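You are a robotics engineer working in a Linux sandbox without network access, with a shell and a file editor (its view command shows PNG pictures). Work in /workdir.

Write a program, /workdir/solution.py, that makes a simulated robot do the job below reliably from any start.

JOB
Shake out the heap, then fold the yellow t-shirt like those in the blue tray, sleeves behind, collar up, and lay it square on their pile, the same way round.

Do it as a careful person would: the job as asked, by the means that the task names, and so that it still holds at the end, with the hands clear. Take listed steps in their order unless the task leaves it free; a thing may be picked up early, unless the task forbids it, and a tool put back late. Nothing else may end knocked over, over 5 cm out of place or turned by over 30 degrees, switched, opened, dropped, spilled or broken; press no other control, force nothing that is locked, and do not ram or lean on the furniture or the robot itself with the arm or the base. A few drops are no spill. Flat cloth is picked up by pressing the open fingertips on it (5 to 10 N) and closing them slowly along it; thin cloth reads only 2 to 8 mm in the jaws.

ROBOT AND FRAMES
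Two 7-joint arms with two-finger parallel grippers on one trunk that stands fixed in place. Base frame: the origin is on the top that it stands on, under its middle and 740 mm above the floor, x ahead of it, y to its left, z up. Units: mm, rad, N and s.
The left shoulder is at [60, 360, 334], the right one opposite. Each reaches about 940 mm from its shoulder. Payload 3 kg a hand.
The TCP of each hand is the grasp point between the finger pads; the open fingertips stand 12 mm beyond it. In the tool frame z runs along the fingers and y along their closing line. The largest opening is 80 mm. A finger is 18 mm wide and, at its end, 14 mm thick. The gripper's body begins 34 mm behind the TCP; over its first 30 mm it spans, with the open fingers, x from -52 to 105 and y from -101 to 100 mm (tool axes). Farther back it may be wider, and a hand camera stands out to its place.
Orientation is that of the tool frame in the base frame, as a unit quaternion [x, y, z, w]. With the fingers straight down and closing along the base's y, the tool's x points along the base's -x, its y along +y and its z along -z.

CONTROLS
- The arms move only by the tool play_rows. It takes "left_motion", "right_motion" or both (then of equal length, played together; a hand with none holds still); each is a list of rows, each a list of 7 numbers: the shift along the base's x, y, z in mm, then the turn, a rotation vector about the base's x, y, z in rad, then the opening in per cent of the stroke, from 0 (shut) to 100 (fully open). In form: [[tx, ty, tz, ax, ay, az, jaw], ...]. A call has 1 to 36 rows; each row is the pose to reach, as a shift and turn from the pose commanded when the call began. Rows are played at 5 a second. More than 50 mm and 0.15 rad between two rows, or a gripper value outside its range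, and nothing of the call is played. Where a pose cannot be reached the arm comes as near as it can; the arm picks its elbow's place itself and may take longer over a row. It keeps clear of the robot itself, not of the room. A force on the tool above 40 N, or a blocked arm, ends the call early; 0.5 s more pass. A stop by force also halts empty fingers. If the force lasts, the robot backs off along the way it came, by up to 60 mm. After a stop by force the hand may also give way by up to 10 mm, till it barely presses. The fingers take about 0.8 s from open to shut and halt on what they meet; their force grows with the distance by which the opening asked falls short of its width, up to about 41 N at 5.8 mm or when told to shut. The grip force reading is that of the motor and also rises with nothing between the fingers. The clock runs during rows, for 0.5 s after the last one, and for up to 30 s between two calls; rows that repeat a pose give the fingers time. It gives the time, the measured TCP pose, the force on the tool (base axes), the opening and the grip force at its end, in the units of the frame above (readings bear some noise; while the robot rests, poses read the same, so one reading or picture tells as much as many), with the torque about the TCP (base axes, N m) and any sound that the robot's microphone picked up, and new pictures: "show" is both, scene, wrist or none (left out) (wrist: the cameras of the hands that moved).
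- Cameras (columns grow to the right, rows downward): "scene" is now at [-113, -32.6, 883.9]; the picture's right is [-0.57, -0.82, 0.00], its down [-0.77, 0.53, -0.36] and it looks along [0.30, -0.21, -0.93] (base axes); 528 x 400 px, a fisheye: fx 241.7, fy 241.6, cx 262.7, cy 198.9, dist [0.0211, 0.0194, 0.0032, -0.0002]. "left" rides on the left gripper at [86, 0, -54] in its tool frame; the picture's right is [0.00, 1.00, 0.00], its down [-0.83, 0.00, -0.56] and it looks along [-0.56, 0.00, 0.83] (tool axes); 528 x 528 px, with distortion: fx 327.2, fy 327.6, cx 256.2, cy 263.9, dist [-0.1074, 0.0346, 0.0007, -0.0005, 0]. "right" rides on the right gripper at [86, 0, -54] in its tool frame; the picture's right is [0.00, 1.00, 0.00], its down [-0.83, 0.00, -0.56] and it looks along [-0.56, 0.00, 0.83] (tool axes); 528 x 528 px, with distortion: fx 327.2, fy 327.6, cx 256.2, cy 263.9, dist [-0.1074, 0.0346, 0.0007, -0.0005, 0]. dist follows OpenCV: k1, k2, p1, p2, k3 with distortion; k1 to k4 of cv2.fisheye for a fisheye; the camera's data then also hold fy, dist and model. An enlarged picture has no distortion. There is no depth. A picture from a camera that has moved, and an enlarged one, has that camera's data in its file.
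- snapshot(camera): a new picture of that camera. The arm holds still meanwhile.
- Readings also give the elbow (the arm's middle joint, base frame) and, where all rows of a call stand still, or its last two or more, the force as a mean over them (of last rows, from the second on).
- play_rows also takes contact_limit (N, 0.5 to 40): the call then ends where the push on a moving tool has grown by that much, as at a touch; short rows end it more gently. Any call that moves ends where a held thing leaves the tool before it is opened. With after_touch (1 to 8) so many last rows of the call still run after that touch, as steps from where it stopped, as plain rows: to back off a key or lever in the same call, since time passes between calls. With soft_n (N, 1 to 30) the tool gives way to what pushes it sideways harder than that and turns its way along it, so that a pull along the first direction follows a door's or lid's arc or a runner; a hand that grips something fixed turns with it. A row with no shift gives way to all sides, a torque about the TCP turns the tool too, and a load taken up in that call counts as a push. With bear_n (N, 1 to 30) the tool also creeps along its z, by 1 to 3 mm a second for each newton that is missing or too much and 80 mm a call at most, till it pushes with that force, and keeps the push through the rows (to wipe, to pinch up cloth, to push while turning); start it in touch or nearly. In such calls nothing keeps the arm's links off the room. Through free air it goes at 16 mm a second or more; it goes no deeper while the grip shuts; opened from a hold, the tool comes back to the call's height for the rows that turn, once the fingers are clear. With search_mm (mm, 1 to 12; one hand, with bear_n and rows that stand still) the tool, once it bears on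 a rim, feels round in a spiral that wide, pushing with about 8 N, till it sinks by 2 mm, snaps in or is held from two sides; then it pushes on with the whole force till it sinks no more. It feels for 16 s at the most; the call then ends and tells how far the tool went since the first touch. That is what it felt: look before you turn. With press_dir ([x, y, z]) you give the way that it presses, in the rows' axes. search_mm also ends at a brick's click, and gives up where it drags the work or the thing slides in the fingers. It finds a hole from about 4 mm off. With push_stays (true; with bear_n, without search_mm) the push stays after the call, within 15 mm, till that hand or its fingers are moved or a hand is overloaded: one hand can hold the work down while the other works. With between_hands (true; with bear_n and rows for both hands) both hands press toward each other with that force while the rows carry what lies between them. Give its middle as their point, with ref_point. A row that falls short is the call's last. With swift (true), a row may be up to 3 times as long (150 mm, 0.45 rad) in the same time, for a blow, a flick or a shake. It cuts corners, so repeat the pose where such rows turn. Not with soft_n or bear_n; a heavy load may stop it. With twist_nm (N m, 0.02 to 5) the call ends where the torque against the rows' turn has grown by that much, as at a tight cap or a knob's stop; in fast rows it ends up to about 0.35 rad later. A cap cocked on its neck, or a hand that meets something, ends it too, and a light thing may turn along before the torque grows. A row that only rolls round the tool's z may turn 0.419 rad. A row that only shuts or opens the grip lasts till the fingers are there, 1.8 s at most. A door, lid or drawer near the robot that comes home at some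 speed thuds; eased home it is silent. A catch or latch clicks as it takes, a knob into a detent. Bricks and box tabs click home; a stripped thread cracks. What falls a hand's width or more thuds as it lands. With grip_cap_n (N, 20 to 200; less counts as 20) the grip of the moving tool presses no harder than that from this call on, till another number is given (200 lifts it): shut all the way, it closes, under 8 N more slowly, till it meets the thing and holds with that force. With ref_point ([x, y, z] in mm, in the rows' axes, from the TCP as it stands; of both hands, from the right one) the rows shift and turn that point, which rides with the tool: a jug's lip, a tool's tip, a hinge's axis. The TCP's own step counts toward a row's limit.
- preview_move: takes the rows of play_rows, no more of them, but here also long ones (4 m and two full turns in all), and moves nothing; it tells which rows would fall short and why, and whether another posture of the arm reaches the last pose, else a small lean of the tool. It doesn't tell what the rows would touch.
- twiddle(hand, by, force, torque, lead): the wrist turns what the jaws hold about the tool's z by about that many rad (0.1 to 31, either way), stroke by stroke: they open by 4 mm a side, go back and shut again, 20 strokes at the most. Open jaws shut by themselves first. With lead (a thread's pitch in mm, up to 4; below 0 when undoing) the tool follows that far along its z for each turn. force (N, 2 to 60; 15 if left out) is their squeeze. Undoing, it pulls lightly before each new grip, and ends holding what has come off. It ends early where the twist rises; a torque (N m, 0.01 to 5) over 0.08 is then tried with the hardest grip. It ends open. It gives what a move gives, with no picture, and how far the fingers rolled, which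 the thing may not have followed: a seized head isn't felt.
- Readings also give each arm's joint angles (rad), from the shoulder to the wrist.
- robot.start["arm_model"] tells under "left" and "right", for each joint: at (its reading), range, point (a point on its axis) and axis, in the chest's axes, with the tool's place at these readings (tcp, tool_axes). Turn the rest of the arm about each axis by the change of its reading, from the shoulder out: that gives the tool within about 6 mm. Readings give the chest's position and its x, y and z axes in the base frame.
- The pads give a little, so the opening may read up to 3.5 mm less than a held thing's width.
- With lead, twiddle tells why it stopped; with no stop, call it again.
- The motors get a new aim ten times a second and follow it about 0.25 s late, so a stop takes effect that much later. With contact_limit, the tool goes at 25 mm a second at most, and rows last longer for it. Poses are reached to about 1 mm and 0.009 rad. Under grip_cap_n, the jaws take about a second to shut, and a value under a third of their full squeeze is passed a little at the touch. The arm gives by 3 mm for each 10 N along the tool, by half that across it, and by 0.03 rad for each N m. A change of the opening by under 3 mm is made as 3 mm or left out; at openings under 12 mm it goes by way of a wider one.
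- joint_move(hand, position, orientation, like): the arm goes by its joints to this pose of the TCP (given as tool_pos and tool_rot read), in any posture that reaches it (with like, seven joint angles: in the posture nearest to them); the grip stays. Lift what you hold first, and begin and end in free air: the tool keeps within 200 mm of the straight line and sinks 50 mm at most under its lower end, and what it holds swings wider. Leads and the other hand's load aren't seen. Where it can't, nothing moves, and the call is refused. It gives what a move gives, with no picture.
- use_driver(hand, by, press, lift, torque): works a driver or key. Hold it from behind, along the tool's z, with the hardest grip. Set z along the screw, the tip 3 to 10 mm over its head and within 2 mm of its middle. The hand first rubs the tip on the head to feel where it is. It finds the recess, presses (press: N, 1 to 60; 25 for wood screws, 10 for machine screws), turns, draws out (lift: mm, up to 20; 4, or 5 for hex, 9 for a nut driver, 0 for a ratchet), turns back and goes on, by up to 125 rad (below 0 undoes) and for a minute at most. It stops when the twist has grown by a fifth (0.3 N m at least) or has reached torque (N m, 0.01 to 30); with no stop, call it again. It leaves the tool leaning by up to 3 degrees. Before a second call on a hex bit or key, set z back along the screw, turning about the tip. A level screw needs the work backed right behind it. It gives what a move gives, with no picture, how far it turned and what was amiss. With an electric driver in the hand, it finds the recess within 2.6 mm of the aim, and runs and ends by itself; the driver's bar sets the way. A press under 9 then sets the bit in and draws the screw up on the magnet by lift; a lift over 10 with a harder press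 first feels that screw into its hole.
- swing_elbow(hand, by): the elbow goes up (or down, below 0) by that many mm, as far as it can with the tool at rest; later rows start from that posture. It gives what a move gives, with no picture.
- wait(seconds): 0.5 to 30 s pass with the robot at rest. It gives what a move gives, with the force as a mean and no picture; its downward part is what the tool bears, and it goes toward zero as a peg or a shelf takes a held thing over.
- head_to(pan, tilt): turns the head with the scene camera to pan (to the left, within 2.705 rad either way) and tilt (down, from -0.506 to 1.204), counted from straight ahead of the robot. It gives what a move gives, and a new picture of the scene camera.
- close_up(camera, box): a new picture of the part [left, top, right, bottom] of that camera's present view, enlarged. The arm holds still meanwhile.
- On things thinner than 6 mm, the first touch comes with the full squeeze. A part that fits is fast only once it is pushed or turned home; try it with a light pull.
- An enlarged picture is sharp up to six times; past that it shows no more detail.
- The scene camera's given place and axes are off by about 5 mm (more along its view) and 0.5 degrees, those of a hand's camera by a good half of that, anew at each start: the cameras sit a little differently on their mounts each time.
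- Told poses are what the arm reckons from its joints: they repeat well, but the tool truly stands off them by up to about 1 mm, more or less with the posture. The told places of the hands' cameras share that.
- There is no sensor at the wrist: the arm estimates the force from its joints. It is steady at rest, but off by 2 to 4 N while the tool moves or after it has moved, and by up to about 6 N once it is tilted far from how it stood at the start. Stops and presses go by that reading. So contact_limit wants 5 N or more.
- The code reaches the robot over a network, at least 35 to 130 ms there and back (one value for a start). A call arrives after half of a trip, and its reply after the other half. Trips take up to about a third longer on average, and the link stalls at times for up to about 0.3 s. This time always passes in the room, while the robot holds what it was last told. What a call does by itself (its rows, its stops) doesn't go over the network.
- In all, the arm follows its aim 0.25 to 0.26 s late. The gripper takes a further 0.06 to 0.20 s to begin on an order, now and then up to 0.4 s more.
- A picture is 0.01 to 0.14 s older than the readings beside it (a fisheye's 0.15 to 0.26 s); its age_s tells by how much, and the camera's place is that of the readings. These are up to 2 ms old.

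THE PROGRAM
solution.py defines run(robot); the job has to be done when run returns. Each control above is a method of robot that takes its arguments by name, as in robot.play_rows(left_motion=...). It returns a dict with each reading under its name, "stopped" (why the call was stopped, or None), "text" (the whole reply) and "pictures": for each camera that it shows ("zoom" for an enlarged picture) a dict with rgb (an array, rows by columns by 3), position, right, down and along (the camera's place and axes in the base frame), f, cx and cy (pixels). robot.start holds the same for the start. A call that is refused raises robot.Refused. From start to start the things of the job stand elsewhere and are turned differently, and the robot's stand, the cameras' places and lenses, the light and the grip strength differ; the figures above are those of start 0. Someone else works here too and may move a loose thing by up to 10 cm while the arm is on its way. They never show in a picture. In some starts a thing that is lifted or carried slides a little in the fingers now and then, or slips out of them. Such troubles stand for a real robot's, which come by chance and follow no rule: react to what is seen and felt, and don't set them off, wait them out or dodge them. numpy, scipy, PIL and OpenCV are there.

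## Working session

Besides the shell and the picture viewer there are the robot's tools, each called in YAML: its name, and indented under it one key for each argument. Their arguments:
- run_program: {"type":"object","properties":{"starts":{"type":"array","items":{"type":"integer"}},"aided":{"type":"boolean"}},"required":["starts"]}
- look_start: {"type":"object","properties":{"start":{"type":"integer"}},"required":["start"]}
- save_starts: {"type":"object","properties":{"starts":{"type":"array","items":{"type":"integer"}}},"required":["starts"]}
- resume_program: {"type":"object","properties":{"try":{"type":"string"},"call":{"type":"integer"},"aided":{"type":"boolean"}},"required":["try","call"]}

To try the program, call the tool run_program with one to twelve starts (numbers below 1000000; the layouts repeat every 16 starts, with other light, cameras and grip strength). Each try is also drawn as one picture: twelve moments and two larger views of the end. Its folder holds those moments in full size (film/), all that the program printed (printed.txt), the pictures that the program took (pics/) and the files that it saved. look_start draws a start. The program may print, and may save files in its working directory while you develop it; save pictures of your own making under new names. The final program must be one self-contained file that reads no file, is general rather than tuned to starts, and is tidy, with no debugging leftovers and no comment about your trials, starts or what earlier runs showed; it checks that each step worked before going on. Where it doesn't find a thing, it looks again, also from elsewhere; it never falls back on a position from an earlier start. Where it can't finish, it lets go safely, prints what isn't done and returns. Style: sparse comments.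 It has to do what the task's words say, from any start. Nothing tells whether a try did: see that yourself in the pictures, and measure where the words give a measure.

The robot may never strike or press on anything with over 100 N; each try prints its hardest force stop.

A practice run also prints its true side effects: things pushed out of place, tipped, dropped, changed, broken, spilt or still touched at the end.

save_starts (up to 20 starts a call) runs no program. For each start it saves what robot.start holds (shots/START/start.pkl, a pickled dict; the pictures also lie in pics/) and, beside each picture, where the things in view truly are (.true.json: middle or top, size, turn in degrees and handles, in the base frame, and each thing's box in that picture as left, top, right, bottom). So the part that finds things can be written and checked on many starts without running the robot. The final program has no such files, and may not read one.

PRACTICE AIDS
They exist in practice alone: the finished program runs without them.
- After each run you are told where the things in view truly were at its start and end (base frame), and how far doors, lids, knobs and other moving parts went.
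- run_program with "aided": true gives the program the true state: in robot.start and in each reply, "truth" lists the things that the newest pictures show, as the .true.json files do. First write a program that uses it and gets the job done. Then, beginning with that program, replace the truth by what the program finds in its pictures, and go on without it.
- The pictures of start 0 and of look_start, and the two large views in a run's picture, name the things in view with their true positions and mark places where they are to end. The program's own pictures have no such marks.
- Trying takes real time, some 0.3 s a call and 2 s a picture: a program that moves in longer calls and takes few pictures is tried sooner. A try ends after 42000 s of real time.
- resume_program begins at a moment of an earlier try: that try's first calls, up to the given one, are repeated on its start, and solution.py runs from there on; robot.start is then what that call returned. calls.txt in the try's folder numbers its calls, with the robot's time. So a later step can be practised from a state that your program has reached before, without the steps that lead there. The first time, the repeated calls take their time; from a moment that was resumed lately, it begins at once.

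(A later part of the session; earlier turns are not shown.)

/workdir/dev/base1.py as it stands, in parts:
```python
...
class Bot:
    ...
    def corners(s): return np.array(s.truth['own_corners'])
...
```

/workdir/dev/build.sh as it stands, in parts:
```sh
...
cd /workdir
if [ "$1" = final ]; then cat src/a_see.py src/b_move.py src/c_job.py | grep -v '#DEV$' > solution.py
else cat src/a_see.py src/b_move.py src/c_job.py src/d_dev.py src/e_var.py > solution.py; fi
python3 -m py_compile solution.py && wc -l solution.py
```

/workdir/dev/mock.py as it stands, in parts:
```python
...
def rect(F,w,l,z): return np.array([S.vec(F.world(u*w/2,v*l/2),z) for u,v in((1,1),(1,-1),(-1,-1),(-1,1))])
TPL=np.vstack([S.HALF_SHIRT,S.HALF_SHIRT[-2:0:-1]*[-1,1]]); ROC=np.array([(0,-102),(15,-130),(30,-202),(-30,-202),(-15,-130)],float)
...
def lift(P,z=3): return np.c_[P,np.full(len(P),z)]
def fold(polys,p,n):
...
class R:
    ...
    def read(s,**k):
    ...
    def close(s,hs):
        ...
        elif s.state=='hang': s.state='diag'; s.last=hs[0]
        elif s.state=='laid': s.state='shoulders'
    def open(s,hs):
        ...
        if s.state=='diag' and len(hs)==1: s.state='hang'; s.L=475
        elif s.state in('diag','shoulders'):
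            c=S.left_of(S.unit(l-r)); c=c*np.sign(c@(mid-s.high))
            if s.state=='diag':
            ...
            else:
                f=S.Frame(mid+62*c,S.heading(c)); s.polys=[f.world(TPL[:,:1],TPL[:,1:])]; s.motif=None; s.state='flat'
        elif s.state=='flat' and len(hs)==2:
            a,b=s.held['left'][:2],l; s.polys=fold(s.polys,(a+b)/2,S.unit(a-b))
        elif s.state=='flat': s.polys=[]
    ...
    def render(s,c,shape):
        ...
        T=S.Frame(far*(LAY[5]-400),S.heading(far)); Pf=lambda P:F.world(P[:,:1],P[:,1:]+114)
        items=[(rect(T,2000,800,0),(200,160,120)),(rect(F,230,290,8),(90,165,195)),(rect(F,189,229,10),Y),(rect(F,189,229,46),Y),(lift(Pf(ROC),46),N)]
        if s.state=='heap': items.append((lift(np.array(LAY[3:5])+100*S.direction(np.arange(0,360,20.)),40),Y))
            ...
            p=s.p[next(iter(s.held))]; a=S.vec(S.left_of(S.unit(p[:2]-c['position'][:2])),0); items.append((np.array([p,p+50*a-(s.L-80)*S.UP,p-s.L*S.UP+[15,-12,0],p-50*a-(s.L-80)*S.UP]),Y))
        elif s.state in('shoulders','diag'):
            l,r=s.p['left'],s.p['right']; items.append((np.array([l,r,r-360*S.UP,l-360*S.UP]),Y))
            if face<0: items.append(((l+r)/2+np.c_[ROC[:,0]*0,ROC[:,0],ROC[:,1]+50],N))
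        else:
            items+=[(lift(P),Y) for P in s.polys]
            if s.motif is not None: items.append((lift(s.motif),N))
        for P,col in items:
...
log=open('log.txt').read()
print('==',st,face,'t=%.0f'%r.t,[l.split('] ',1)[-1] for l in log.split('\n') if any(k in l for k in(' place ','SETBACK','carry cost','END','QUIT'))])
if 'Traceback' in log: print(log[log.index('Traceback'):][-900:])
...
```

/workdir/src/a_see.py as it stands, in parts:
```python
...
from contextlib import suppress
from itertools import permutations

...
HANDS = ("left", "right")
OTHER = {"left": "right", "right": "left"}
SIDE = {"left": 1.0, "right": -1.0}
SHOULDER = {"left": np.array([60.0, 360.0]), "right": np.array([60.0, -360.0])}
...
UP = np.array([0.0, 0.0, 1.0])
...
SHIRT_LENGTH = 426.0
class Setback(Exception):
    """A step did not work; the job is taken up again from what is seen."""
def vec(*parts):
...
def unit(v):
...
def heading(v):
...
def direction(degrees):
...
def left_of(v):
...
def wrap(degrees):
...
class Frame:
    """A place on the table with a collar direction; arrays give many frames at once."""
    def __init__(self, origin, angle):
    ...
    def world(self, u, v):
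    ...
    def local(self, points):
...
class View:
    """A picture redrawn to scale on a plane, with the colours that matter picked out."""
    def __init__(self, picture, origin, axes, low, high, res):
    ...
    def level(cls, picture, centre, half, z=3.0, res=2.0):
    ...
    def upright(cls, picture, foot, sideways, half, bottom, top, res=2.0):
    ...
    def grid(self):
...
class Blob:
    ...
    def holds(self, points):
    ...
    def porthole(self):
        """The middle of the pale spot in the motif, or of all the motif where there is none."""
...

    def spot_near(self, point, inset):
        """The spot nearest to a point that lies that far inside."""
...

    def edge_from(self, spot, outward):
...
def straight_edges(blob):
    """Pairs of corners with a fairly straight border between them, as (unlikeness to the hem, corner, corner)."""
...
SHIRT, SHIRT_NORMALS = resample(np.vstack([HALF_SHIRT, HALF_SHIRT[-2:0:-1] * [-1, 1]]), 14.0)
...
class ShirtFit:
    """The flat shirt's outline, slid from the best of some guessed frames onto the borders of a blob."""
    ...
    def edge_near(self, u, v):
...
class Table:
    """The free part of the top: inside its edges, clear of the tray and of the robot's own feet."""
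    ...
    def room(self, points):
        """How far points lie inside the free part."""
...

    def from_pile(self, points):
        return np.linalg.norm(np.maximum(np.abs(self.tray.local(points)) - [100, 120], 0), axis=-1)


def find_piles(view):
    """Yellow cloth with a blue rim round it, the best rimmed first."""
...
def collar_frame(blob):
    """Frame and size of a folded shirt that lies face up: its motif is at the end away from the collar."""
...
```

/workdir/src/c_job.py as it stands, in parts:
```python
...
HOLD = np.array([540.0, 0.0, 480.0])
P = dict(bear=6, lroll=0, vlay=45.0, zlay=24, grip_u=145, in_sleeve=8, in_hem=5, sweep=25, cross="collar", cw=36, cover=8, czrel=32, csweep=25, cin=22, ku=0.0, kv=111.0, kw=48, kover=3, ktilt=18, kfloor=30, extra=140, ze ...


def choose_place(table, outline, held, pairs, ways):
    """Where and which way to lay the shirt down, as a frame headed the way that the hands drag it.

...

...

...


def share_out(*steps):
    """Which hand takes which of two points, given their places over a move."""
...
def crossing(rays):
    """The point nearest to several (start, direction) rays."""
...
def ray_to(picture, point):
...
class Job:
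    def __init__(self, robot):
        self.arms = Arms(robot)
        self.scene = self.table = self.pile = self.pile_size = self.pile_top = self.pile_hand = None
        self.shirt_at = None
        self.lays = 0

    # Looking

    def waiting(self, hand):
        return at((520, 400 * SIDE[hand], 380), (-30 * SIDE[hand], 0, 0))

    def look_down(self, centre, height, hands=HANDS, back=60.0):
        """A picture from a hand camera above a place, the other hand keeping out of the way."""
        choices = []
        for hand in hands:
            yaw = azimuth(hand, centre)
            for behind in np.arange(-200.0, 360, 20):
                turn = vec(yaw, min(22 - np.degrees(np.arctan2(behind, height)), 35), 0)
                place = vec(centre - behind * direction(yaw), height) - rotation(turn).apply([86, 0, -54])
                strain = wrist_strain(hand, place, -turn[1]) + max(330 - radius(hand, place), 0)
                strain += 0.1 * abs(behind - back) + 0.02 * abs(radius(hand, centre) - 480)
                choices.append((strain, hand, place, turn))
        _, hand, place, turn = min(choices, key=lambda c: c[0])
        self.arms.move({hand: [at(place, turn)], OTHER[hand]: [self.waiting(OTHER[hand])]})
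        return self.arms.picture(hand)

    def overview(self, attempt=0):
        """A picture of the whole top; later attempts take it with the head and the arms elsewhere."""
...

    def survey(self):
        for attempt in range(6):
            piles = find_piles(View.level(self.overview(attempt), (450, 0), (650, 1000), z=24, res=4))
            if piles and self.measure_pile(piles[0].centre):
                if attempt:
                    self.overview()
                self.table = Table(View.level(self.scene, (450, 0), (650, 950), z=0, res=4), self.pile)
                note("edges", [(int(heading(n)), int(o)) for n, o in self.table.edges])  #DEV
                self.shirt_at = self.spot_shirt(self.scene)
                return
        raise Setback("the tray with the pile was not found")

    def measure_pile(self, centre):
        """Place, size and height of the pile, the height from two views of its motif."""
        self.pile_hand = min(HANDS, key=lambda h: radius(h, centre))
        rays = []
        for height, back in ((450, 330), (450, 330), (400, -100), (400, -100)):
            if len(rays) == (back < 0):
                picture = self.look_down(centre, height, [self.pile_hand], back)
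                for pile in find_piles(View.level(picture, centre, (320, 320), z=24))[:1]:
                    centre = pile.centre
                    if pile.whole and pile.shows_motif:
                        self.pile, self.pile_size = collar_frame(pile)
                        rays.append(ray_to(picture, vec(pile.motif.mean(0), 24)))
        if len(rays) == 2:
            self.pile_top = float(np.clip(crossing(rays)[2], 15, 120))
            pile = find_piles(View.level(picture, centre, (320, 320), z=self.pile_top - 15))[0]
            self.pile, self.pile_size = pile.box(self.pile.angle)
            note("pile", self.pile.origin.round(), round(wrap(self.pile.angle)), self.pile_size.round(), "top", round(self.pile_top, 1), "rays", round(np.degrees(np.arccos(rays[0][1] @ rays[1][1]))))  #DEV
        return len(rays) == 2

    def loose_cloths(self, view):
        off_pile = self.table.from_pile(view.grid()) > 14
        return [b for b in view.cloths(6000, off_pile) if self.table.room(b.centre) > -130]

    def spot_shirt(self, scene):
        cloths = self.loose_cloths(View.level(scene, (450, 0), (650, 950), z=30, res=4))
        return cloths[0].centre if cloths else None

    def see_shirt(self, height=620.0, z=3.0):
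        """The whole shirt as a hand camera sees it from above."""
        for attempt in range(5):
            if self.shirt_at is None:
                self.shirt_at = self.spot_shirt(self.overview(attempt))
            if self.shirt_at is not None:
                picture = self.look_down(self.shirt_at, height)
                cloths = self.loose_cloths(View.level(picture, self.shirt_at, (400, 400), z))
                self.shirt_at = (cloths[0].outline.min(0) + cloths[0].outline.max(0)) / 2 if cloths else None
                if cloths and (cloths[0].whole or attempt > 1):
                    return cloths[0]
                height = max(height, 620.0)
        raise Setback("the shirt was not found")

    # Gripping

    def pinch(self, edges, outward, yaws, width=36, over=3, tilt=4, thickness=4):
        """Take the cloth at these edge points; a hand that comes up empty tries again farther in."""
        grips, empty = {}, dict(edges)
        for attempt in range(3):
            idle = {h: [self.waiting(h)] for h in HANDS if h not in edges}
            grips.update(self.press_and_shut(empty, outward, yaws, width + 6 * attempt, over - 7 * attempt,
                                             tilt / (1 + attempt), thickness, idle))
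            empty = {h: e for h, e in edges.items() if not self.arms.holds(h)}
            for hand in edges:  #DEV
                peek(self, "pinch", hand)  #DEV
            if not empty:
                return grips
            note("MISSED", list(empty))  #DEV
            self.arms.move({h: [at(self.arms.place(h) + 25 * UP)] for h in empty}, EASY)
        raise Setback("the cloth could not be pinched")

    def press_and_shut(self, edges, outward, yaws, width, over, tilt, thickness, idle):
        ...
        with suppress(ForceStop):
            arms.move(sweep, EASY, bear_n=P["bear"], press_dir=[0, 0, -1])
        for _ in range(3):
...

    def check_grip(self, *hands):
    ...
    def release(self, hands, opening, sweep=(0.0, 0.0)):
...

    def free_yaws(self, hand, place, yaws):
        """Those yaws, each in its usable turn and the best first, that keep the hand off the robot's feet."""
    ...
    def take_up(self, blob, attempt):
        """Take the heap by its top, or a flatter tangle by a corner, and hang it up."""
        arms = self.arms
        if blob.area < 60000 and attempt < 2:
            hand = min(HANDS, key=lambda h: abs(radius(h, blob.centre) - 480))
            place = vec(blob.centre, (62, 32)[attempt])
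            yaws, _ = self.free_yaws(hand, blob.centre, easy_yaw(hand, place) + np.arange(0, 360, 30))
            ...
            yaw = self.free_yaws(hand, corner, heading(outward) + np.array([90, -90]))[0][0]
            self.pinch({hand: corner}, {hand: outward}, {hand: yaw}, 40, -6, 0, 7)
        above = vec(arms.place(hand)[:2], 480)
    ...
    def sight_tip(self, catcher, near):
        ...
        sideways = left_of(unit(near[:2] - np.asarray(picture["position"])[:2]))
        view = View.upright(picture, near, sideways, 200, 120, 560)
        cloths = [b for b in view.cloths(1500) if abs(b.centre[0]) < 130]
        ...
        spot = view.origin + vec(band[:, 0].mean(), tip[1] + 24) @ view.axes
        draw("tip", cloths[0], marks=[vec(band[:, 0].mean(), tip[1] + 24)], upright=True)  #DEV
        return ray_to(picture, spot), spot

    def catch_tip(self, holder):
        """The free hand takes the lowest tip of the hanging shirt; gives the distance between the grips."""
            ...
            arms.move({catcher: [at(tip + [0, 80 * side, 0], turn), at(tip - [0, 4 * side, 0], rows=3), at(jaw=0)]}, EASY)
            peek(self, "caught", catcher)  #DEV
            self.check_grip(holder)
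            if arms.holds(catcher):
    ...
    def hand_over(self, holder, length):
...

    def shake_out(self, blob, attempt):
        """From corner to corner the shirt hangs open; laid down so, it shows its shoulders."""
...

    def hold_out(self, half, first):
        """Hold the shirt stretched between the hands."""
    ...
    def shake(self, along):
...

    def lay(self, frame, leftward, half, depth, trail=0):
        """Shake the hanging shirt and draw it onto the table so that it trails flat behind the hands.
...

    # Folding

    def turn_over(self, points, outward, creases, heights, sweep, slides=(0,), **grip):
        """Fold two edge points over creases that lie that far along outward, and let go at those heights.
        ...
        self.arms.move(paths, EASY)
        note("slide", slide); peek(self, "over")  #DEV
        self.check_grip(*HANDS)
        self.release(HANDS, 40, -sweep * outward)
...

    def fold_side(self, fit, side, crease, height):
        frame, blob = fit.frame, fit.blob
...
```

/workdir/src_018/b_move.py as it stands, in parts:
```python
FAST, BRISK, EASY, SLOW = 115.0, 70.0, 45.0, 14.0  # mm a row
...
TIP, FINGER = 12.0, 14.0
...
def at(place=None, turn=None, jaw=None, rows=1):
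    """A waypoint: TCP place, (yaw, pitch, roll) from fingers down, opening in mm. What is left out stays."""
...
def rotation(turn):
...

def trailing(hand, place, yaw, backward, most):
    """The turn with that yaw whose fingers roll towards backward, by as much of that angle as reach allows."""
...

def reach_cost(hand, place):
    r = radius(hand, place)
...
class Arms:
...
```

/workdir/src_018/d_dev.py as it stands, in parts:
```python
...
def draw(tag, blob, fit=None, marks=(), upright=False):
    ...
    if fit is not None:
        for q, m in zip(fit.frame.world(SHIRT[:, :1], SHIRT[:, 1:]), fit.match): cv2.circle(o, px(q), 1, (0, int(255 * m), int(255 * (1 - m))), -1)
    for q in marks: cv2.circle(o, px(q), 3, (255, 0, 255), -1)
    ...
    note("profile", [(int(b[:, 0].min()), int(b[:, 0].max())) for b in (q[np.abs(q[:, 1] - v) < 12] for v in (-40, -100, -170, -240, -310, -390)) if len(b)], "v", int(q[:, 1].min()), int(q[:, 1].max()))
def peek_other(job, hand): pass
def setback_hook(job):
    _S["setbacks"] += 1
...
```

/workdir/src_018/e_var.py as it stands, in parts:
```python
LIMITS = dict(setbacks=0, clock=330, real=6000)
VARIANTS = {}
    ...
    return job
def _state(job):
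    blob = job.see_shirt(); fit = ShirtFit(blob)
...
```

```bash
cd /workdir; python3 - <<'E'
s=open('src/c_job.py').read()
def between(a,b): return s[s.index(a):s.index(b)]
def swap(a,b,new):
    global s
    s=s[:s.index(a)]+new+(s[s.index(b):] if b else '')
swap("HOLD = ","def choose_place",'''HOLD = np.array([540.0, 0.0, 505.0])
P = dict(taut=12, in_sleeve=8, in_hem=5, cin=20, kv=12)  #DEV


''')
swap("    def __init__(self, robot):\n        self.arms = Arms","    def overview(",'''    def __init__(self, robot):
        self.arms = Arms(robot)
        self.scene = self.table = self.pile = self.pile_size = self.pile_hand = None
        self.pile_top = 36.0
        self.shirt_at = self.frame = None
        self.stage, self.lays, self.relays, self.misses = "loose", [], 0, 0

    # Looking

    def waiting(self, hand):
        return at((520, 400 * SIDE[hand], 380), (-30 * SIDE[hand], 0, 0))

    def look_down(self, centre, height, hands=HANDS, back=60.0):
        """A picture from a hand camera above a place, about that far nearer to the arm's foot."""
        choices = []
        for hand, facing, behind in product(hands, (1, -1), np.arange(-200.0, 360, 20)):
            yaw = azimuth(hand, centre) - 90 * (1 - facing) * SIDE[hand]
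            turn = vec(yaw, min(22 - np.degrees(np.arctan2(behind, height)), 35), 0)
            place = vec(centre - behind * direction(yaw), height) - rotation(turn).apply([86, 0, -54])
            strain = wrist_strain(hand, place, -facing * turn[1]) + max(330 - radius(hand, place), 0) - 3 * facing
            strain += 0.1 * abs(facing * behind - back) + 0.02 * abs(radius(hand, centre) - 480)
            choices.append((strain, hand, place, turn))
        _, hand, place, turn = min(choices, key=lambda c: c[0])
        self.arms.move({hand: [at(place, turn)], OTHER[hand]: [self.waiting(OTHER[hand])]})
        return self.arms.picture(hand)

''')
swap("    def survey(self):","    def loose_cloths",'''    def survey(self):
        for attempt in range(6):
            piles = find_piles(View.level(self.overview(attempt), (450, 0), (650, 1000), z=24, res=4))
            if piles and self.measure_pile(piles[0].centre):
                if attempt:
                    self.overview()
                self.table = Table(View.level(self.scene, (450, 0), (650, 950), z=0, res=4), self.pile)
                note("edges", [(int(heading(n)), int(o)) for n, o in self.table.edges]); keep("scene", self.scene)  #DEV
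                self.shirt_at = self.spot_shirt(self.scene)
                return
        raise Setback("the tray with the pile was not found")

    def see_pile(self, centre, back=0.0):
        """What lies in the tray, seen whole from about that place; None where it is not there."""
        for _ in range(3):
            picture = self.look_down(centre, 430, [self.pile_hand], back)
            piles = find_piles(View.level(picture, centre, (320, 320), self.pile_top - 10, 1.5))
            keep("pile", picture)  #DEV
            if not piles:
                return None
            shift, centre = np.linalg.norm(piles[0].centre - centre), piles[0].centre
            if piles[0].whole and piles[0].shows_motif and (back or shift < 45):
                return piles[0]
        return None

    def measure_pile(self, centre):
        """Place, size and height of the pile, the height from two views of its motif."""
        self.pile_hand = min(HANDS, key=lambda h: radius(h, centre))
        rays = []
        for back in (300, 0):
            pile = self.see_pile(centre, back)
            if pile is None:
                return False
            centre = pile.centre
            rays.append(ray_to(pile.view.picture, vec(pile.porthole(), pile.view.origin[2])))
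        self.pile_top = float(np.clip(crossing(rays)[2], 15, 120))
        note("top", round(self.pile_top, 1), "rays", round(np.degrees(np.arccos(rays[0][1] @ rays[1][1]))))  #DEV
        self.note_pile(find_piles(View.level(pile.view.picture, centre, (320, 320), self.pile_top - 10, 1.5))[0])
        return True

    def note_pile(self, blob):
        """The pile's frame, centred across on the motif of its top shirt."""
        frame, self.pile_size = collar_frame(blob)
        aside = frame.local(blob.lifted(blob.porthole(), self.pile_top))[0]
        self.pile = Frame(frame.world(np.clip(0.7 * aside, -8, 8), 0), frame.angle)
        if self.table:
            self.table.tray = self.pile
        note("pile", self.pile.origin.round(), round(wrap(self.pile.angle)), self.pile_size.round(), round(aside), truth_pile(self.pile))  #DEV

    def follow_pile(self):
        blob = self.see_pile(self.pile.origin)
        if blob is None:
            self.survey()
        else:
            self.note_pile(blob)

''')
swap("    def see_shirt(","    # Gripping",'''    def see_shirt(self, height=620.0, z=3.0):
        """The whole shirt as a hand camera sees it from above."""
        followed = False
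        for attempt in range(6):
            if self.shirt_at is None:
                self.shirt_at = self.spot_shirt(self.overview(attempt))
            if self.shirt_at is None:
                continue
            view = View.level(self.look_down(self.shirt_at, height), self.shirt_at, (400, 400), z)
            if not followed and np.sum(np.abs(self.table.from_pile(view.points(view.blue)) - 110) < 45) > 120:
                note("TRAY MOVED?")  #DEV
                self.follow_pile()
                followed = True
            cloths = self.loose_cloths(view)
            self.shirt_at = (cloths[0].outline.min(0) + cloths[0].outline.max(0)) / 2 if cloths else None
            if cloths and (cloths[0].whole or attempt > 1):
                keep("shirt", view.picture)  #DEV
                return cloths[0]
            height = max(height, 620.0)
        raise Setback("the shirt was not found")

    def snagged(self, hand):
        """Whether the hand's camera shows cloth on its open fingers."""
        x, y, z = self.arms.turn(hand).as_matrix().T
        view = View(self.arms.call("snapshot", camera=hand)["pictures"][hand], self.arms.place(hand) + 9 * x, [y, z], (-70, -22), (70, 8), 1.0)
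        across, along = np.moveaxis(view.grid(), -1, 0)
        finger = np.abs(np.abs(across) - self.arms.gap(hand) / 2 - 5 - 0.55 * np.maximum(-along, 0)) < 3
        note("snag", hand, round(view.yellow[finger].mean(), 2)); keep("snag", view.picture)  #DEV
        return view.yellow[finger].mean() > 0.12

''')
s=s.replace('bear_n=P["bear"]','bear_n=6')
s=s.replace('''            for hand in edges:  #DEV
                peek(self, "pinch", hand)  #DEV
''','''            note("gaps", [self.arms.gap(h) for h in edges])  #DEV
''')
s=s.replace('''    def free_yaws(''','''    def free_fingers(self):
        """Work off any cloth that stayed hooked on a finger."""
        arms = self.arms
        for attempt in range(4):
            hooked = [h for h in HANDS if self.snagged(h)]
            if not hooked:
                return
            note("SNAGGED", hooked)  #DEV
            aside = 45 * direction(100.0 * attempt)
            arms.move({h: [at(vec(arms.place(h)[:2], 45), jaw=8), at(jaw=76, rows=3), at(vec(arms.place(h)[:2] + aside, 150), jaw=20),
                           at(vec(arms.place(h)[:2] - aside, 110)), at(vec(arms.place(h)[:2], 170), jaw=44), at()] for h in hooked}, BRISK)

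    def free_yaws(''')
s=s.replace("blob.area < 60000 and attempt < 2:","blob.area < 36000 and attempt == 0:").replace("place = vec(blob.centre, (62, 32)[attempt])","place = vec(blob.centre, 62)")
s=s.replace("self.pinch({hand: corner}, {hand: outward}, {hand: yaw}, 40, -6, 0, 7)","self.pinch({hand: corner}, {hand: outward}, {hand: yaw}, 40, 0, 4, 9)")
s=s.replace("sideways, 200, 120, 560)","sideways, 200, 120, 620)")
s=s.replace('''        draw("tip", cloths[0], marks=[vec(band[:, 0].mean(), tip[1] + 24)], upright=True)  #DEV\n''','').replace('''            peek(self, "caught", catcher)  #DEV\n''','')
swap("    def shake_out(","    def hold_out(",'''    def shake_out(self, blob):
        """From corner to corner the shirt hangs open; laid down so, it shows a side or its hem."""
        self.shirt_at = None
        holder = self.take_up(blob, self.misses + len(self.lays))
        self.lays = []
        length = self.catch_tip(holder)
        for _ in range(3):
            holder = self.hand_over(holder, length)
            length = self.catch_tip(holder)
            note("length", round(length))  #DEV
            if length > 400:
                break
        half = (length + P["taut"]) / 2
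        self.hold_out(half, [])
        s = SIDE[OTHER[holder]]
        outline = [(half, 0, 1), (-half, 0, 1), (0, -285, 2), (-138 * s, -305, 1), (205 * s, -126, 2), (-70 * s, -340, 0.3)]
        held = [((half, v), (-half, v)) for v in (0, -340)]
        pairs = [[((-half * s, -10), (-110 * s, -280))]]
        frame, leftward = choose_place(self.table, outline, held, pairs, (1, -1))
        self.lay(frame, leftward, half, 300)
        self.shirt_at = frame.world(0, -150)

''')
swap("    def lay(self","    # Folding",'''    def lay(self, frame, leftward, half, depth):
        """Shake the hanging shirt and draw it onto the table so that it trails flat behind the hands."""
        ends = {h: frame.origin + half * SIDE[h] * leftward for h in HANDS}
        yaws = back_to_back(ends)

        def waypoint(hand, behind, z):
            place = vec(ends[hand] - behind * frame.along, z)
            return at(place, leaning(hand, place, yaws[hand], level=z < 100))

        self.arms.move({h: [waypoint(h, depth + 20, depth + 90)] for h in HANDS}, BRISK)
        self.shake(frame.along)
        self.arms.move({h: [waypoint(h, depth + 40, depth + 35), waypoint(h, depth - 40, depth - 35), waypoint(h, 0, 24)]
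                        for h in HANDS}, EASY)
        self.check_grip(*HANDS)
        self.release(HANDS, 44)
        self.free_fingers()

    def lift_edge(self, blob, points, outward):
        """Pinch two points of one edge and hold the shirt out by them; gives half their distance."""
        self.shirt_at = None
        edges = {h: points[k] for h, k in share_out(points).items()}
        yaws = back_to_back(edges)
        outward = direction(yaws["left"] + 90) * np.sign(direction(yaws["left"] + 90) @ outward)
        draw("edge", blob, None, points)  #DEV
        grips = self.pinch(edges, dict.fromkeys(HANDS, outward), yaws, thickness=4 if blob.area > OPEN_AREA else 8)
        half = np.linalg.norm(grips["left"] - grips["right"]) / 2 + 3
        above = {h: vec(g - 60 * outward, 230) for h, g in grips.items()}
        self.hold_out(half, [{h: at(p, leaning(h, p, yaws[h])) for h, p in above.items()}])
        return half

    def spread(self, half, held_at):
        """Lay the shirt face down where it can be folded; held_at is the place of the grips along the shirt."""
        by_hem = held_at < -SHIRT_LENGTH / 2
        depth = -held_at if by_hem else SHIRT_LENGTH + held_at
        chest = HOLD[2] - TIP - abs(MOTIF_AT - held_at)
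        picture = self.arms.enlarged(self.scene, vec(HOLD[:2], chest), 200)
        view = View.upright(picture, HOLD, (0, 1), 80, chest - 80, chest + 80)
        facing = np.sum(view.red | view.navy) * view.res**2 > 300
        note("face", int(np.sum(view.red | view.navy) * 4)); _save("face", picture["rgb"][:, :, ::-1])  #DEV

        def spot(u, v):
            return u, held_at - v if by_hem else v - held_at

        outline = [(*spot(s * u, v), weight) for s in (1, -1) for u, v, weight in
                   ((60, 10, 4), (130, -40, 1), (250, -105, 2), (205, -188, 1), (170, -426, 4), (160, -300, 1), (0, -426, 1))]
        outline += [(s * 100, -depth - 35, 0.2) for s in (1, -1)]
        held = [((half, v), (-half, v)) for v in (0, -depth - 37)]
        sides = [[(spot(s * 215, -120), spot(s * 135, -400)), (spot(-s * 25, -120), spot(s * 55, -400))] for s in (1, -1)]
        ends = [[(spot(75, v), spot(-75, v)) for v in (-35, -340)]]
        frame, leftward = choose_place(self.table, outline, held, sides + ends, (-1 if facing else 1,))
        self.lay(frame, leftward, half, depth)
        self.shirt_at = frame.world(*spot(0, -SHIRT_LENGTH / 2))

    def lay_by_shoulders(self, fit):
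        """Held by its shoulders, the shirt trails its hem flat."""
        half = self.lift_edge(fit.blob, [fit.edge_near(s * 145, -45) for s in (-1, 1)], fit.frame.along)
        self.spread(half, -70)

    def lay_by_corners(self, blob, corners, is_hem):
        """Held by its hem, the shirt trails collar and sleeves flat; held by a side, it comes to show its hem."""
        outward = -left_of(unit(corners[1] - corners[0]))
        half = self.lift_edge(blob, [blob.edge_from(blob.spot_near(c, 16), outward) for c in corners], outward)
        if is_hem:
            return self.spread(half, 28 - SHIRT_LENGTH)
        outline = [(s * (half + u), v, weight) for s in (1, -1) for u, v, weight in ((20, 20, 2), (60, -150, 1), (30, -310, 2), (0, -420, 0.3))]
        held = [((half, v), (-half, v)) for v in (0, -440)]
        pairs = [[((s * half, -10), (s * half, -290))] for s in (1, -1)]
        frame, leftward = choose_place(self.table, outline, held, pairs, (1, -1))
        self.lay(frame, leftward, half, 410)
        self.shirt_at = frame.world(0, -200)

    def open_up(self, blob):
        """Take the step that brings a loose shirt nearer to lying flat; once it does, begin to fold it."""
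        edges = straight_edges(blob) if blob.area > 42000 else []
        fit = None
        if blob.area > OPEN_AREA:
            box, _ = blob.box()
            guesses = [Frame(box.origin, box.angle + turn) for turn in range(0, 360, 90)]
            guesses = [Frame(g.world(0, SHIRT_LENGTH / 2), g.angle) for g in guesses]
            hems = [Frame((a + b) / 2, heading(b - a) + 90) for _, a, b in edges[:3]]
            fit = ShirtFit(blob, guesses + [Frame(h.world(0, SHIRT_LENGTH), h.angle) for h in hems])
        note("shirt area", int(blob.area), blob.shows_motif, fit and "match %.2f short %.0f sleeves %.0f" % (fit.match, fit.shortfalls.max(), fit.sleeves), ["%.1f/%d" % (c, np.linalg.norm(a - b)) for c, a, b in edges[:2]]); draw("state", blob, fit)  #DEV
        last = self.lays[-1] if self.lays else None
        if fit and last in ("hem", "shoulders") and not blob.shows_motif and self.misses < 2:
            ease = min(self.relays, 4)
            if fit.shortfalls.max() < 13 + 2 * ease and fit.sleeves > 190 - 10 * ease:
                return self.fold_side(fit, 1)
            self.relays += 1
        ranked = sorted(((cost + self.awkwardness(a, b), cost, a, b) for cost, a, b in edges), key=lambda e: e[0])
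        ranked = [edge[1:] for edge in ranked if edge[0] < 16][max(self.misses - 1, 0):]
        if not ranked or len(self.lays) >= 7:
            return self.shake_out(blob)
        cost, *corners = ranked[0]
        is_hem = cost < (4.5 if fit else 2.0)
        crisp = is_hem and np.linalg.norm(corners[0] - corners[1]) > 285
        if fit and fit.match > 0.45 and last == "hem" and (not crisp or self.lays[-2:] == ["hem"] * 2) and not self.misses:
            self.lay_by_shoulders(fit)
            self.lays.append("shoulders")
        else:
            self.lay_by_corners(blob, corners, is_hem)
            self.lays.append("hem" if is_hem else "side")
        note("laid", self.lays[-1])  #DEV

    def awkwardness(self, a, b):
        points = np.array([a, b])
        crowding = np.maximum(90 - self.table.from_pile(points), 0) / 20 + np.maximum(-self.table.room(points), 0) / 10
        return min(pair_cost(a, b), pair_cost(b, a)) / 2500 + crowding.sum()

''')
swap("    def fold_side(",None,'''    def fold_side(self, fit, side):
        """Fold one side with its sleeve over the back."""
        frame, blob = fit.frame, fit.blob
        self.frame, self.shirt_at = frame, frame.world(0, -SHIRT_LENGTH / 2)
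        outward = side * frame.across
        points = [blob.edge_from(blob.spot_near(frame.world(side * u, v), 17), outward) for u, v in ((420, -85), (260, -520))]
        draw("side", blob, fit, points)  #DEV
        crease = frame.origin @ outward + self.pile_size[0] / 2
        self.turn_over(points, outward, [crease - P["in_sleeve"], crease - P["in_hem"]], [23 if side > 0 else 28, 22], 25)
        self.stage = "half" if side > 0 else "strip"

    def fold_second_side(self, blob):
        fit = ShirtFit(blob, [self.frame])
        u, v = fit.outline.T
        folded = u[(blob.normals @ fit.frame.across > 0.7) & (u > 0)] - self.pile_size[0] / 2
        intact = fit.shortfalls[SHIRT[:, 0] < 60].max()
        note("half", folded.min().round(), np.median(folded).round(), folded.max().round(), "intact", intact.round(), "v", v.min().round(), v.max().round(), fit.frame.origin.round() - self.frame.origin.round(), round(wrap(fit.frame.angle - self.frame.angle)))  #DEV
        if not len(folded) or np.median(folded) < -24 or folded.max() > 22 or intact > 28:
            draw("badhalf", blob, fit)  #DEV
            return False
        self.fold_side(fit, -1)
        return True

    def fold_across(self, strip):
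        """Fold the collar end over onto the hem end."""
        width, length = self.pile_size
        frame, size = strip.box(self.frame.angle)
        points = [strip.edge_from(frame.world(s * (width / 2 - 24), 0), frame.along) for s in (-1, 1)]
        note("strip", size.round(), round(strip.area / size.prod(), 2)); profile(strip, self.frame); draw("strip", strip, marks=points)  #DEV
        if abs(size[0] - width) > 24 or abs(size[1] - SHIRT_LENGTH) > 36 or strip.area < 0.82 * size.prod():
            return False
        crease = frame.world(0, size[1] / 2 - length - P["cin"]) @ frame.along
        slide = self.turn_over(points, frame.along, [crease] * 2, [32] * 2, 25, range(0, 141, 20), over=8, tilt=8, thickness=7)
        self.frame = Frame(frame.world(0, slide - 110), frame.angle + 180)
        self.shirt_at, self.stage = self.frame.origin, "parcel"
        return True

    # Stacking

    def stack(self, parcel):
        """Take the folded shirt by the middle of its fold and draw it onto the pile from the collar end."""
        hand, pile = self.pile_hand, self.pile
        if not parcel.shows_motif:
            return False
        frame, size = parcel.box(heading(parcel.porthole() - parcel.motif.mean(0)))
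        note("parcel", size.round(), round(parcel.area / size.prod(), 2), frame.local(parcel.porthole()).round(), round(wrap(frame.angle - self.frame.angle))); draw("parcel", parcel)  #DEV
        if np.any(np.abs(size - self.pile_size + [0, 8]) > [24, 32]) or parcel.area < 0.8 * size.prod() or abs(frame.local(parcel.porthole())[0]) > 20:
            return False
        edge = parcel.edge_from(frame.origin, -frame.along)
        target = pile.world(0, PARCEL_GRIP - self.pile_size[1] / 2 - P["kv"])
        choices = []
        for yaw in frame.angle + np.array([90, -90]):
            (pick,), (cost,) = self.free_yaws(hand, edge, [yaw])
            (put,), (more,) = self.free_yaws(hand, target, [yaw + pile.angle - frame.angle])
            choices.append((cost + more + 0.1 * abs(put - pick), pick, put))
        _, pick, put = min(choices)
        note("carry", int(_), edge.round(), target.round(), int(pick), int(put))  #DEV
        grip = self.pinch({hand: edge}, {hand: -frame.along}, {hand: pick}, PARCEL_GRIP + 3, 3, 18, 12)[hand]
        self.shirt_at, self.stage = None, "stacked"
        self.carry(Frame(grip, frame.angle), pick, Frame(target, pile.angle), put)
        return True

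    def carry(self, source, pick, target, put):
        """Trailing over the top ahead of the tray opens the pleat that hanging from one hand makes."""
        arms, hand, top = self.arms, self.pile_hand, self.pile_top
        depth = self.pile_size[1] - PARCEL_GRIP - 10

        def waypoint(frame, behind, z):
            place = vec(frame.world(0, behind), z)
            return at(place, leaning(hand, place, pick if frame is source else put, level=z < top + 70))

        high = top + depth + 60
        start = depth + max(range(80, 141, 10), key=lambda d: d + 2 * min(radius(hand, target.world(0, depth + d)), 305))
        arms.move({hand: [waypoint(source, 0.1 * depth, 0.4 * depth + TIP)]}, 30.0)
        arms.move({hand: [waypoint(source, 0.55 * depth, depth + TIP), waypoint(source, 0.7 * depth, high + 20),
                          waypoint(target, start, high)]}, EASY)
        self.check_grip(hand)
        arms.move({hand: [waypoint(target, start, depth + 35), waypoint(target, start - 45, depth - 10),
                          waypoint(target, depth + 10, top + 84), waypoint(target, 100, top + 84),
                          waypoint(target, 18, top + 65), waypoint(target, 0, top + 35)]}, 30.0)
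        self.check_grip(hand)
        opened = vec(target.world(0, -PARCEL_GRIP / 2), top + 35)
        arms.move({hand: [at(opened, jaw=PARCEL_GRIP + 13, rows=5), at(), at(hover(hand, opened, top + 120))]}, EASY)

    def check_stack(self):
        blob = self.see_pile(self.pile.origin)
        if blob is not None:  #DEV
            q = self.pile.local(blob.lifted(blob.outline, self.pile_top + 10))  #DEV
            note("FINAL port", self.pile.local(blob.lifted(blob.porthole(), self.pile_top + 30)).round(), "box", q.min(0).round(), q.max(0).round(), truth_final())  #DEV
            draw("final", blob, marks=[self.pile.world(u * 94, v * 114) for u in (1, -1) for v in (1, -1)])  #DEV
        self.arms.move({h: [self.waiting(h)] for h in HANDS})
        peek(self, "final", point=vec(self.pile.origin, 40), half=170)  #DEV
        self.stage = "done"

    # The whole job

    def let_go(self):
        """Put down whatever is held, on the free top, and lift the hands clear."""
        arms = self.arms
        holding = [h for h in HANDS if arms.holds(h) and arms.place(h)[2] > 150]
        try:
            if holding:
                holder, other = holding[0], OTHER[holding[0]]
                arms.move({other: [at(jaw=80)]})
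                arms.move({other: [self.waiting(other)]})
                spot = self.table.roomiest(holder)
                arms.move({holder: [at(vec(spot, 560), (-60 * SIDE[holder], -20, 0)), at(vec(spot, 110), (-60 * SIDE[holder], 0, 0))]}, BRISK)
        except Setback as why:
            print("Could not put the shirt down:", why)
        for step in (lambda h: at(arms.place(h) + 4 * UP, jaw=50), lambda h: at(hover(h, arms.place(h), max(arms.place(h)[2], 200)))):
            for hand in HANDS:
                with suppress(Setback):
                    arms.move({hand: [step(hand)]})
        self.shirt_at = None

    def advance(self):
        """Look at the shirt and take the next step; one that is not as the last step should have left it is opened up again."""
        if self.table is None:
            self.survey()
        if self.stage == "stacked":
            return self.check_stack()
        if self.stage == "parcel":
            self.follow_pile()
        blob = self.see_shirt(*{"parcel": (450, 12), "strip": (620, 6)}.get(self.stage, ()))
        step = {"half": self.fold_second_side, "strip": self.fold_across, "parcel": self.stack}.get(self.stage)
        if not (step and self.misses < 3 and step(blob)):
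            if step:
                note("REJECTED", self.stage); rejected_hook(self)  #DEV
                self.stage, self.lays = "loose", ["fold"]
            self.open_up(blob)


def run(robot):
    job = Job(robot)
    for _ in range(40):
        try:
            job.advance()
            job.misses = 0
        except Setback as why:
            print("Trying again:", why)
            note("SETBACK", why); setback_hook(job)  #DEV
            job.misses += 1
            job.let_go()
        if job.stage == "done":
            return
    print("Not done: the shirt is not folded on the pile.")
''')
s=s.replace('P = dict(','OPEN_AREA = 100000.0\nMOTIF_AT = -160.0\nPARCEL_GRIP = 45.0\nP = dict(')
s=s.replace('''        note("slide", slide); peek(self, "over")  #DEV\n''','''        note("slide", slide)  #DEV\n''')
open('src/c_job.py','w').write(s)

a=open('src/a_see.py').read()
a=a.replace("import permutations","import permutations, product")
a=a.replace('''    def spot_near(''','''    def lifted(self, points, z):
        """Where points of the view lie if they are truly at that height."""
        eye = np.asarray(self.view.picture["position"], float)
        return eye[:2] + (points - eye[:2]) * (eye[2] - z) / (eye[2] - self.view.origin[2])

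    def spot_near(''')
a=a.replace('''    def from_pile(self''','''    def roomiest(self, hand):
        spots = np.mgrid[280:560:20, -240:241:20].reshape(2, -1).T.astype(float)
        near = np.abs(np.linalg.norm(spots - SHOULDER[hand], axis=1) - 500)
        return spots[np.argmax(np.minimum(self.room(spots), 220) - 0.3 * near - 0.2 * np.abs(spots[:, 1]))]

    def from_pile(self''')
open('src/a_see.py','w').write(a)

b=open('src/b_move.py').read()
b=b[:b.index("def trailing(")]+b[b.index("def reach_cost("):]
open('src/b_move.py','w').write(b)

d=open('src/d_dev.py').read()
d=d.replace("zip(fit.frame.world(SHIRT[:, :1], SHIRT[:, 1:]), fit.match)","zip(fit.frame.world(SHIRT[:, :1], SHIRT[:, 1:]), 1.0 * (fit.shortfalls < 13))")
d=d.replace("def peek_other(job, hand): pass\n",'''def keep(tag, picture):
    p = dict(picture); p["rgb"] = cv2.imencode(".jpg", np.asarray(p["rgb"]), [1, 93])[1]
    pickle.dump(p, open("k%03d_%s.pkl" % (_S["calls"], tag), "wb"))
def _top():
    p = [q for q in _S.get("pile") or [] if q[2] > 28]
    return Frame(p[0][:2], p[0][3] + 90) if p else None
def truth_pile(frame):
    t = _top(); return t and ("err", t.local(frame.origin).round(), round(wrap(frame.angle - t.angle), 1))
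def truth_final():
    t, s = _top(), _S["truth"]
    return t and s and ("TRUE centre %s corners %s neck %s top %s piles %s" % (t.local(np.array(s["centre"][:2])).round(), t.local(np.array(s["corners"])[:, :2]).astype(int).tolist(), t.local(np.array(s["neck"][:2])).round(), s["top_z"], _S["pile"]))
def rejected_hook(job):
    _S["rejects"] = _S.get("rejects", 0) + 1
    if _S["rejects"] > LIMITS["rejects"]: raise _Quit()
''')
open('src/d_dev.py','w').write(d)
e=open('src/e_var.py').read()
e=e[:e.index("def _state")].replace("LIMITS = dict(setbacks=0, clock=330, real=6000)","LIMITS = dict(setbacks=3, rejects=1, clock=280, real=7800)")
open('src/e_var.py','w').write(e)

m=open('dev/mock.py').read()
m=m.replace("elif s.state=='laid': s.state='shoulders'","elif s.state=='laid': s.state='side'\n        elif s.state=='sidelaid': s.state='shoulders'")
m=m.replace("elif s.state in('diag','shoulders'):\n            c=","elif s.state in('diag','shoulders','side'):\n            c=")
m=m.replace("""            else:
                f=S.Frame(mid+62*c,S.heading(c));""","""            elif s.state=='side':
                w=S.unit(l-r)*face; f=S.Frame(mid-150*c+255*w,S.heading(w)); s.polys=[f.world(np.clip(TPL[:,:1],-190,190),np.minimum(TPL[:,1:],-60))]; s.motif=None; s.state='sidelaid'
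            else:
                f=S.Frame(mid-398*c,S.heading(-c)); s.folds=0;""")
m=m.replace("s.polys=fold(s.polys,(a+b)/2,S.unit(a-b))","""s.folds+=1; n=S.unit(a-b)
            if s.folds<3: n=s.f.across*np.sign(s.f.across@n); s.polys=fold(s.polys,s.f.origin+90*n,n)
            else: g=S.Frame((l+r)/2+70*s.f.along,s.f.angle+180); s.polys=[rect(g,184,215,0)[:,:2]]; s.motif=g.world(ROC[:,:1],ROC[:,1:]+110)""").replace("s.motif=None; s.state='flat'","s.motif=None; s.state='flat'; s.f=f")
m=m.replace("elif s.state in('shoulders','diag'):","elif s.state in('shoulders','diag','side'):").replace("ROC[:,1]+50],N))","-410-ROC[:,1]],N))")
m=m.replace("if s.motif is not None: items.append((lift(s.motif),N))","if s.motif is not None: items+=[(lift(s.motif),N),(lift(0.3*s.motif[0]+0.35*(s.motif[1]+s.motif[4])*1.0+0.35*(s.motif[1]+s.motif[4]-2*s.motif[0])+6*S.direction(np.arange(0,360,40.))),(230,230,220))]")
m=m.replace("(lift(Pf(ROC),46),N)]","(lift(Pf(ROC),46),N),(lift(Pf([0,-145]+8*S.direction(np.arange(0,360,40.))),46),(230,230,220))]")
m=m.replace("(' place ','SETBACK','carry cost','END','QUIT')","(' place ','SETBACK','carry','END','QUIT','REJ','laid','top ')")
open('dev/mock.py','w').write(m)
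E
dev/build.sh; python3 dev/mock.py 12 1; python3 dev/mock.py 5 -1;  cat /tmp/mock/m_start5/log.txt | grep -v ' mv \|draw\|peek'
```

```text
1312 solution.py
== 12 1 t=187 ['top 60.4 rays 2', 'place [320. 100.] 140 cost 2379', 'place [520. -80.] -50 cost 2396', 'laid side', 'place [ 520. -100.] -50 cost 11444', 'laid hem', 'carry 44 [446.  -4.] [ 300. -540.] 40 136', 'END']
   IK (44, 'right', 'elbow') ([408.0, -281.0, 310.0], 105)
   IK (50, 'left', 'elbow') ([360.0, 347.0, 500.0], 94)
   IK (51, 'left', 'elbow') ([334.0, 378.0, 485.0], 116)
   IK (53, 'left', 'elbow') ([364.0, 342.0, 422.0], 87)
Trying again: the hands would meet
Trying again: the shirt was not found
Trying again: the shirt was not found
Trying again: the shirt was not found
quit
== 5 -1 t=217 ['top 47.6 rays 38', 'place [620. -20.] -40 cost 212', 'place [300. 200.] 140 cost 1821', 'laid side', 'place [240. -20.] -150 cost 8953', 'laid hem', 'SETBACK the hands would meet', 'SETBACK the shirt was not found', 'SETBACK the shirt was not found', 'SETBACK the shirt was not found', 'QUIT']
   IK (79, 'left') ([243.0, 153.0, 109.0], 0, (0.05), [0.5, -0.2, 0.4, 3.0, 0.1, 0.5, -0.2])
   IK (102, 'left', 'elbow') ([403.0, 219.0, 296.0], 93)
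[0 0s] start 5 {} 03:24:25
[7 8s] top 47.6 rays 38
[7 8s] pile [815. 386.] 137 [194. 235.] -2 None
[7 8s] edges [(46, 749), (132, 354), (-43, 498)]
[10 12s] shirt area 36060 False None []
[13 18s] gaps [3.0]
[17 23s] tip [563.  62. 384.]
[25 31s] tip [567. -77. 294.]
[27 33s] length 446
[28 36s] place [620. -20.] -40 cost 212
[34 45s] snag left 0.42
[35 45s] snag right 0.5
[35 45s] SNAGGED ['left', 'right']
[37 48s] snag left 0.3
[38 48s] snag right 0.38
[38 48s] SNAGGED ['left', 'right']
[40 51s] snag left 0.3
[41 51s] snag right 0.38
[41 51s] SNAGGED ['left', 'right']
[43 55s] snag left 0.3
[44 55s] snag right 0.38
[44 55s] SNAGGED ['left', 'right']
[47 60s] shirt area 107588 True match 0.35 short 38 sleeves 168 ['6.2/332', '10.5/241']
[50 66s] gaps [3.0, 3.0]
[51 69s] place [300. 200.] 140 cost 1821
[57 78s] snag left 0.5
[58 78s] snag right 0.5
[58 78s] SNAGGED ['left', 'right']
[60 82s] snag left 0.28
[61 82s] snag right 0.36
[61 82s] SNAGGED ['left', 'right']
[63 85s] snag left 0.28
[64 85s] snag right 0.36
[64 85s] SNAGGED ['left', 'right']
[66 88s] snag left 0.28
[67 89s] snag right 0.36
[67 89s] SNAGGED ['left', 'right']
[68 92s] laid side
[70 94s] shirt area 126876 False match 0.64 short 56 sleeves 192 ['0.2/322', '3.4/354']
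[73 100s] gaps [3.0, 3.0]
[75 103s] face 3544
[75 103s] place [240. -20.] -150 cost 8953
[81 113s] snag left 0.5
[82 113s] snag right 0.5
[82 113s] SNAGGED ['left', 'right']
[84 116s] snag left 0.45
[85 116s] snag right 0.42
[85 116s] SNAGGED ['left', 'right']
[87 119s] snag left 0.45
[88 119s] snag right 0.42
[88 119s] SNAGGED ['left', 'right']
[90 123s] snag left 0.45
[91 123s] snag right 0.42
[91 123s] SNAGGED ['left', 'right']
[92 126s] laid hem
[94 128s] shirt area 148912 False match 0.99 short 0 sleeves 249 ['0.3/323', '5.8/330']
[97 135s] gaps [3.0, 3.0]
[98 137s] slide 0
[101 141s] half -8.0 -6.0 -5.0 intact 1.0 v -428.0 -1.0 [0. 1.] 0
[104 147s] gaps [3.0, 3.0]
[105 150s] slide 0
[108 154s] strip [181. 426.] 0.98
[108 154s] profile [(-89, 90), (-89, 90), (-89, 89), (-89, 89), (-89, 90), (-90, 90)] v -427 -1
[111 161s] gaps [3.0, 3.0]
[111 161s] SETBACK the hands would meet
[128 180s] SETBACK the shirt was not found
[145 198s] SETBACK the shirt was not found
[162 217s] SETBACK the shirt was not found
[163 217s] QUIT
```

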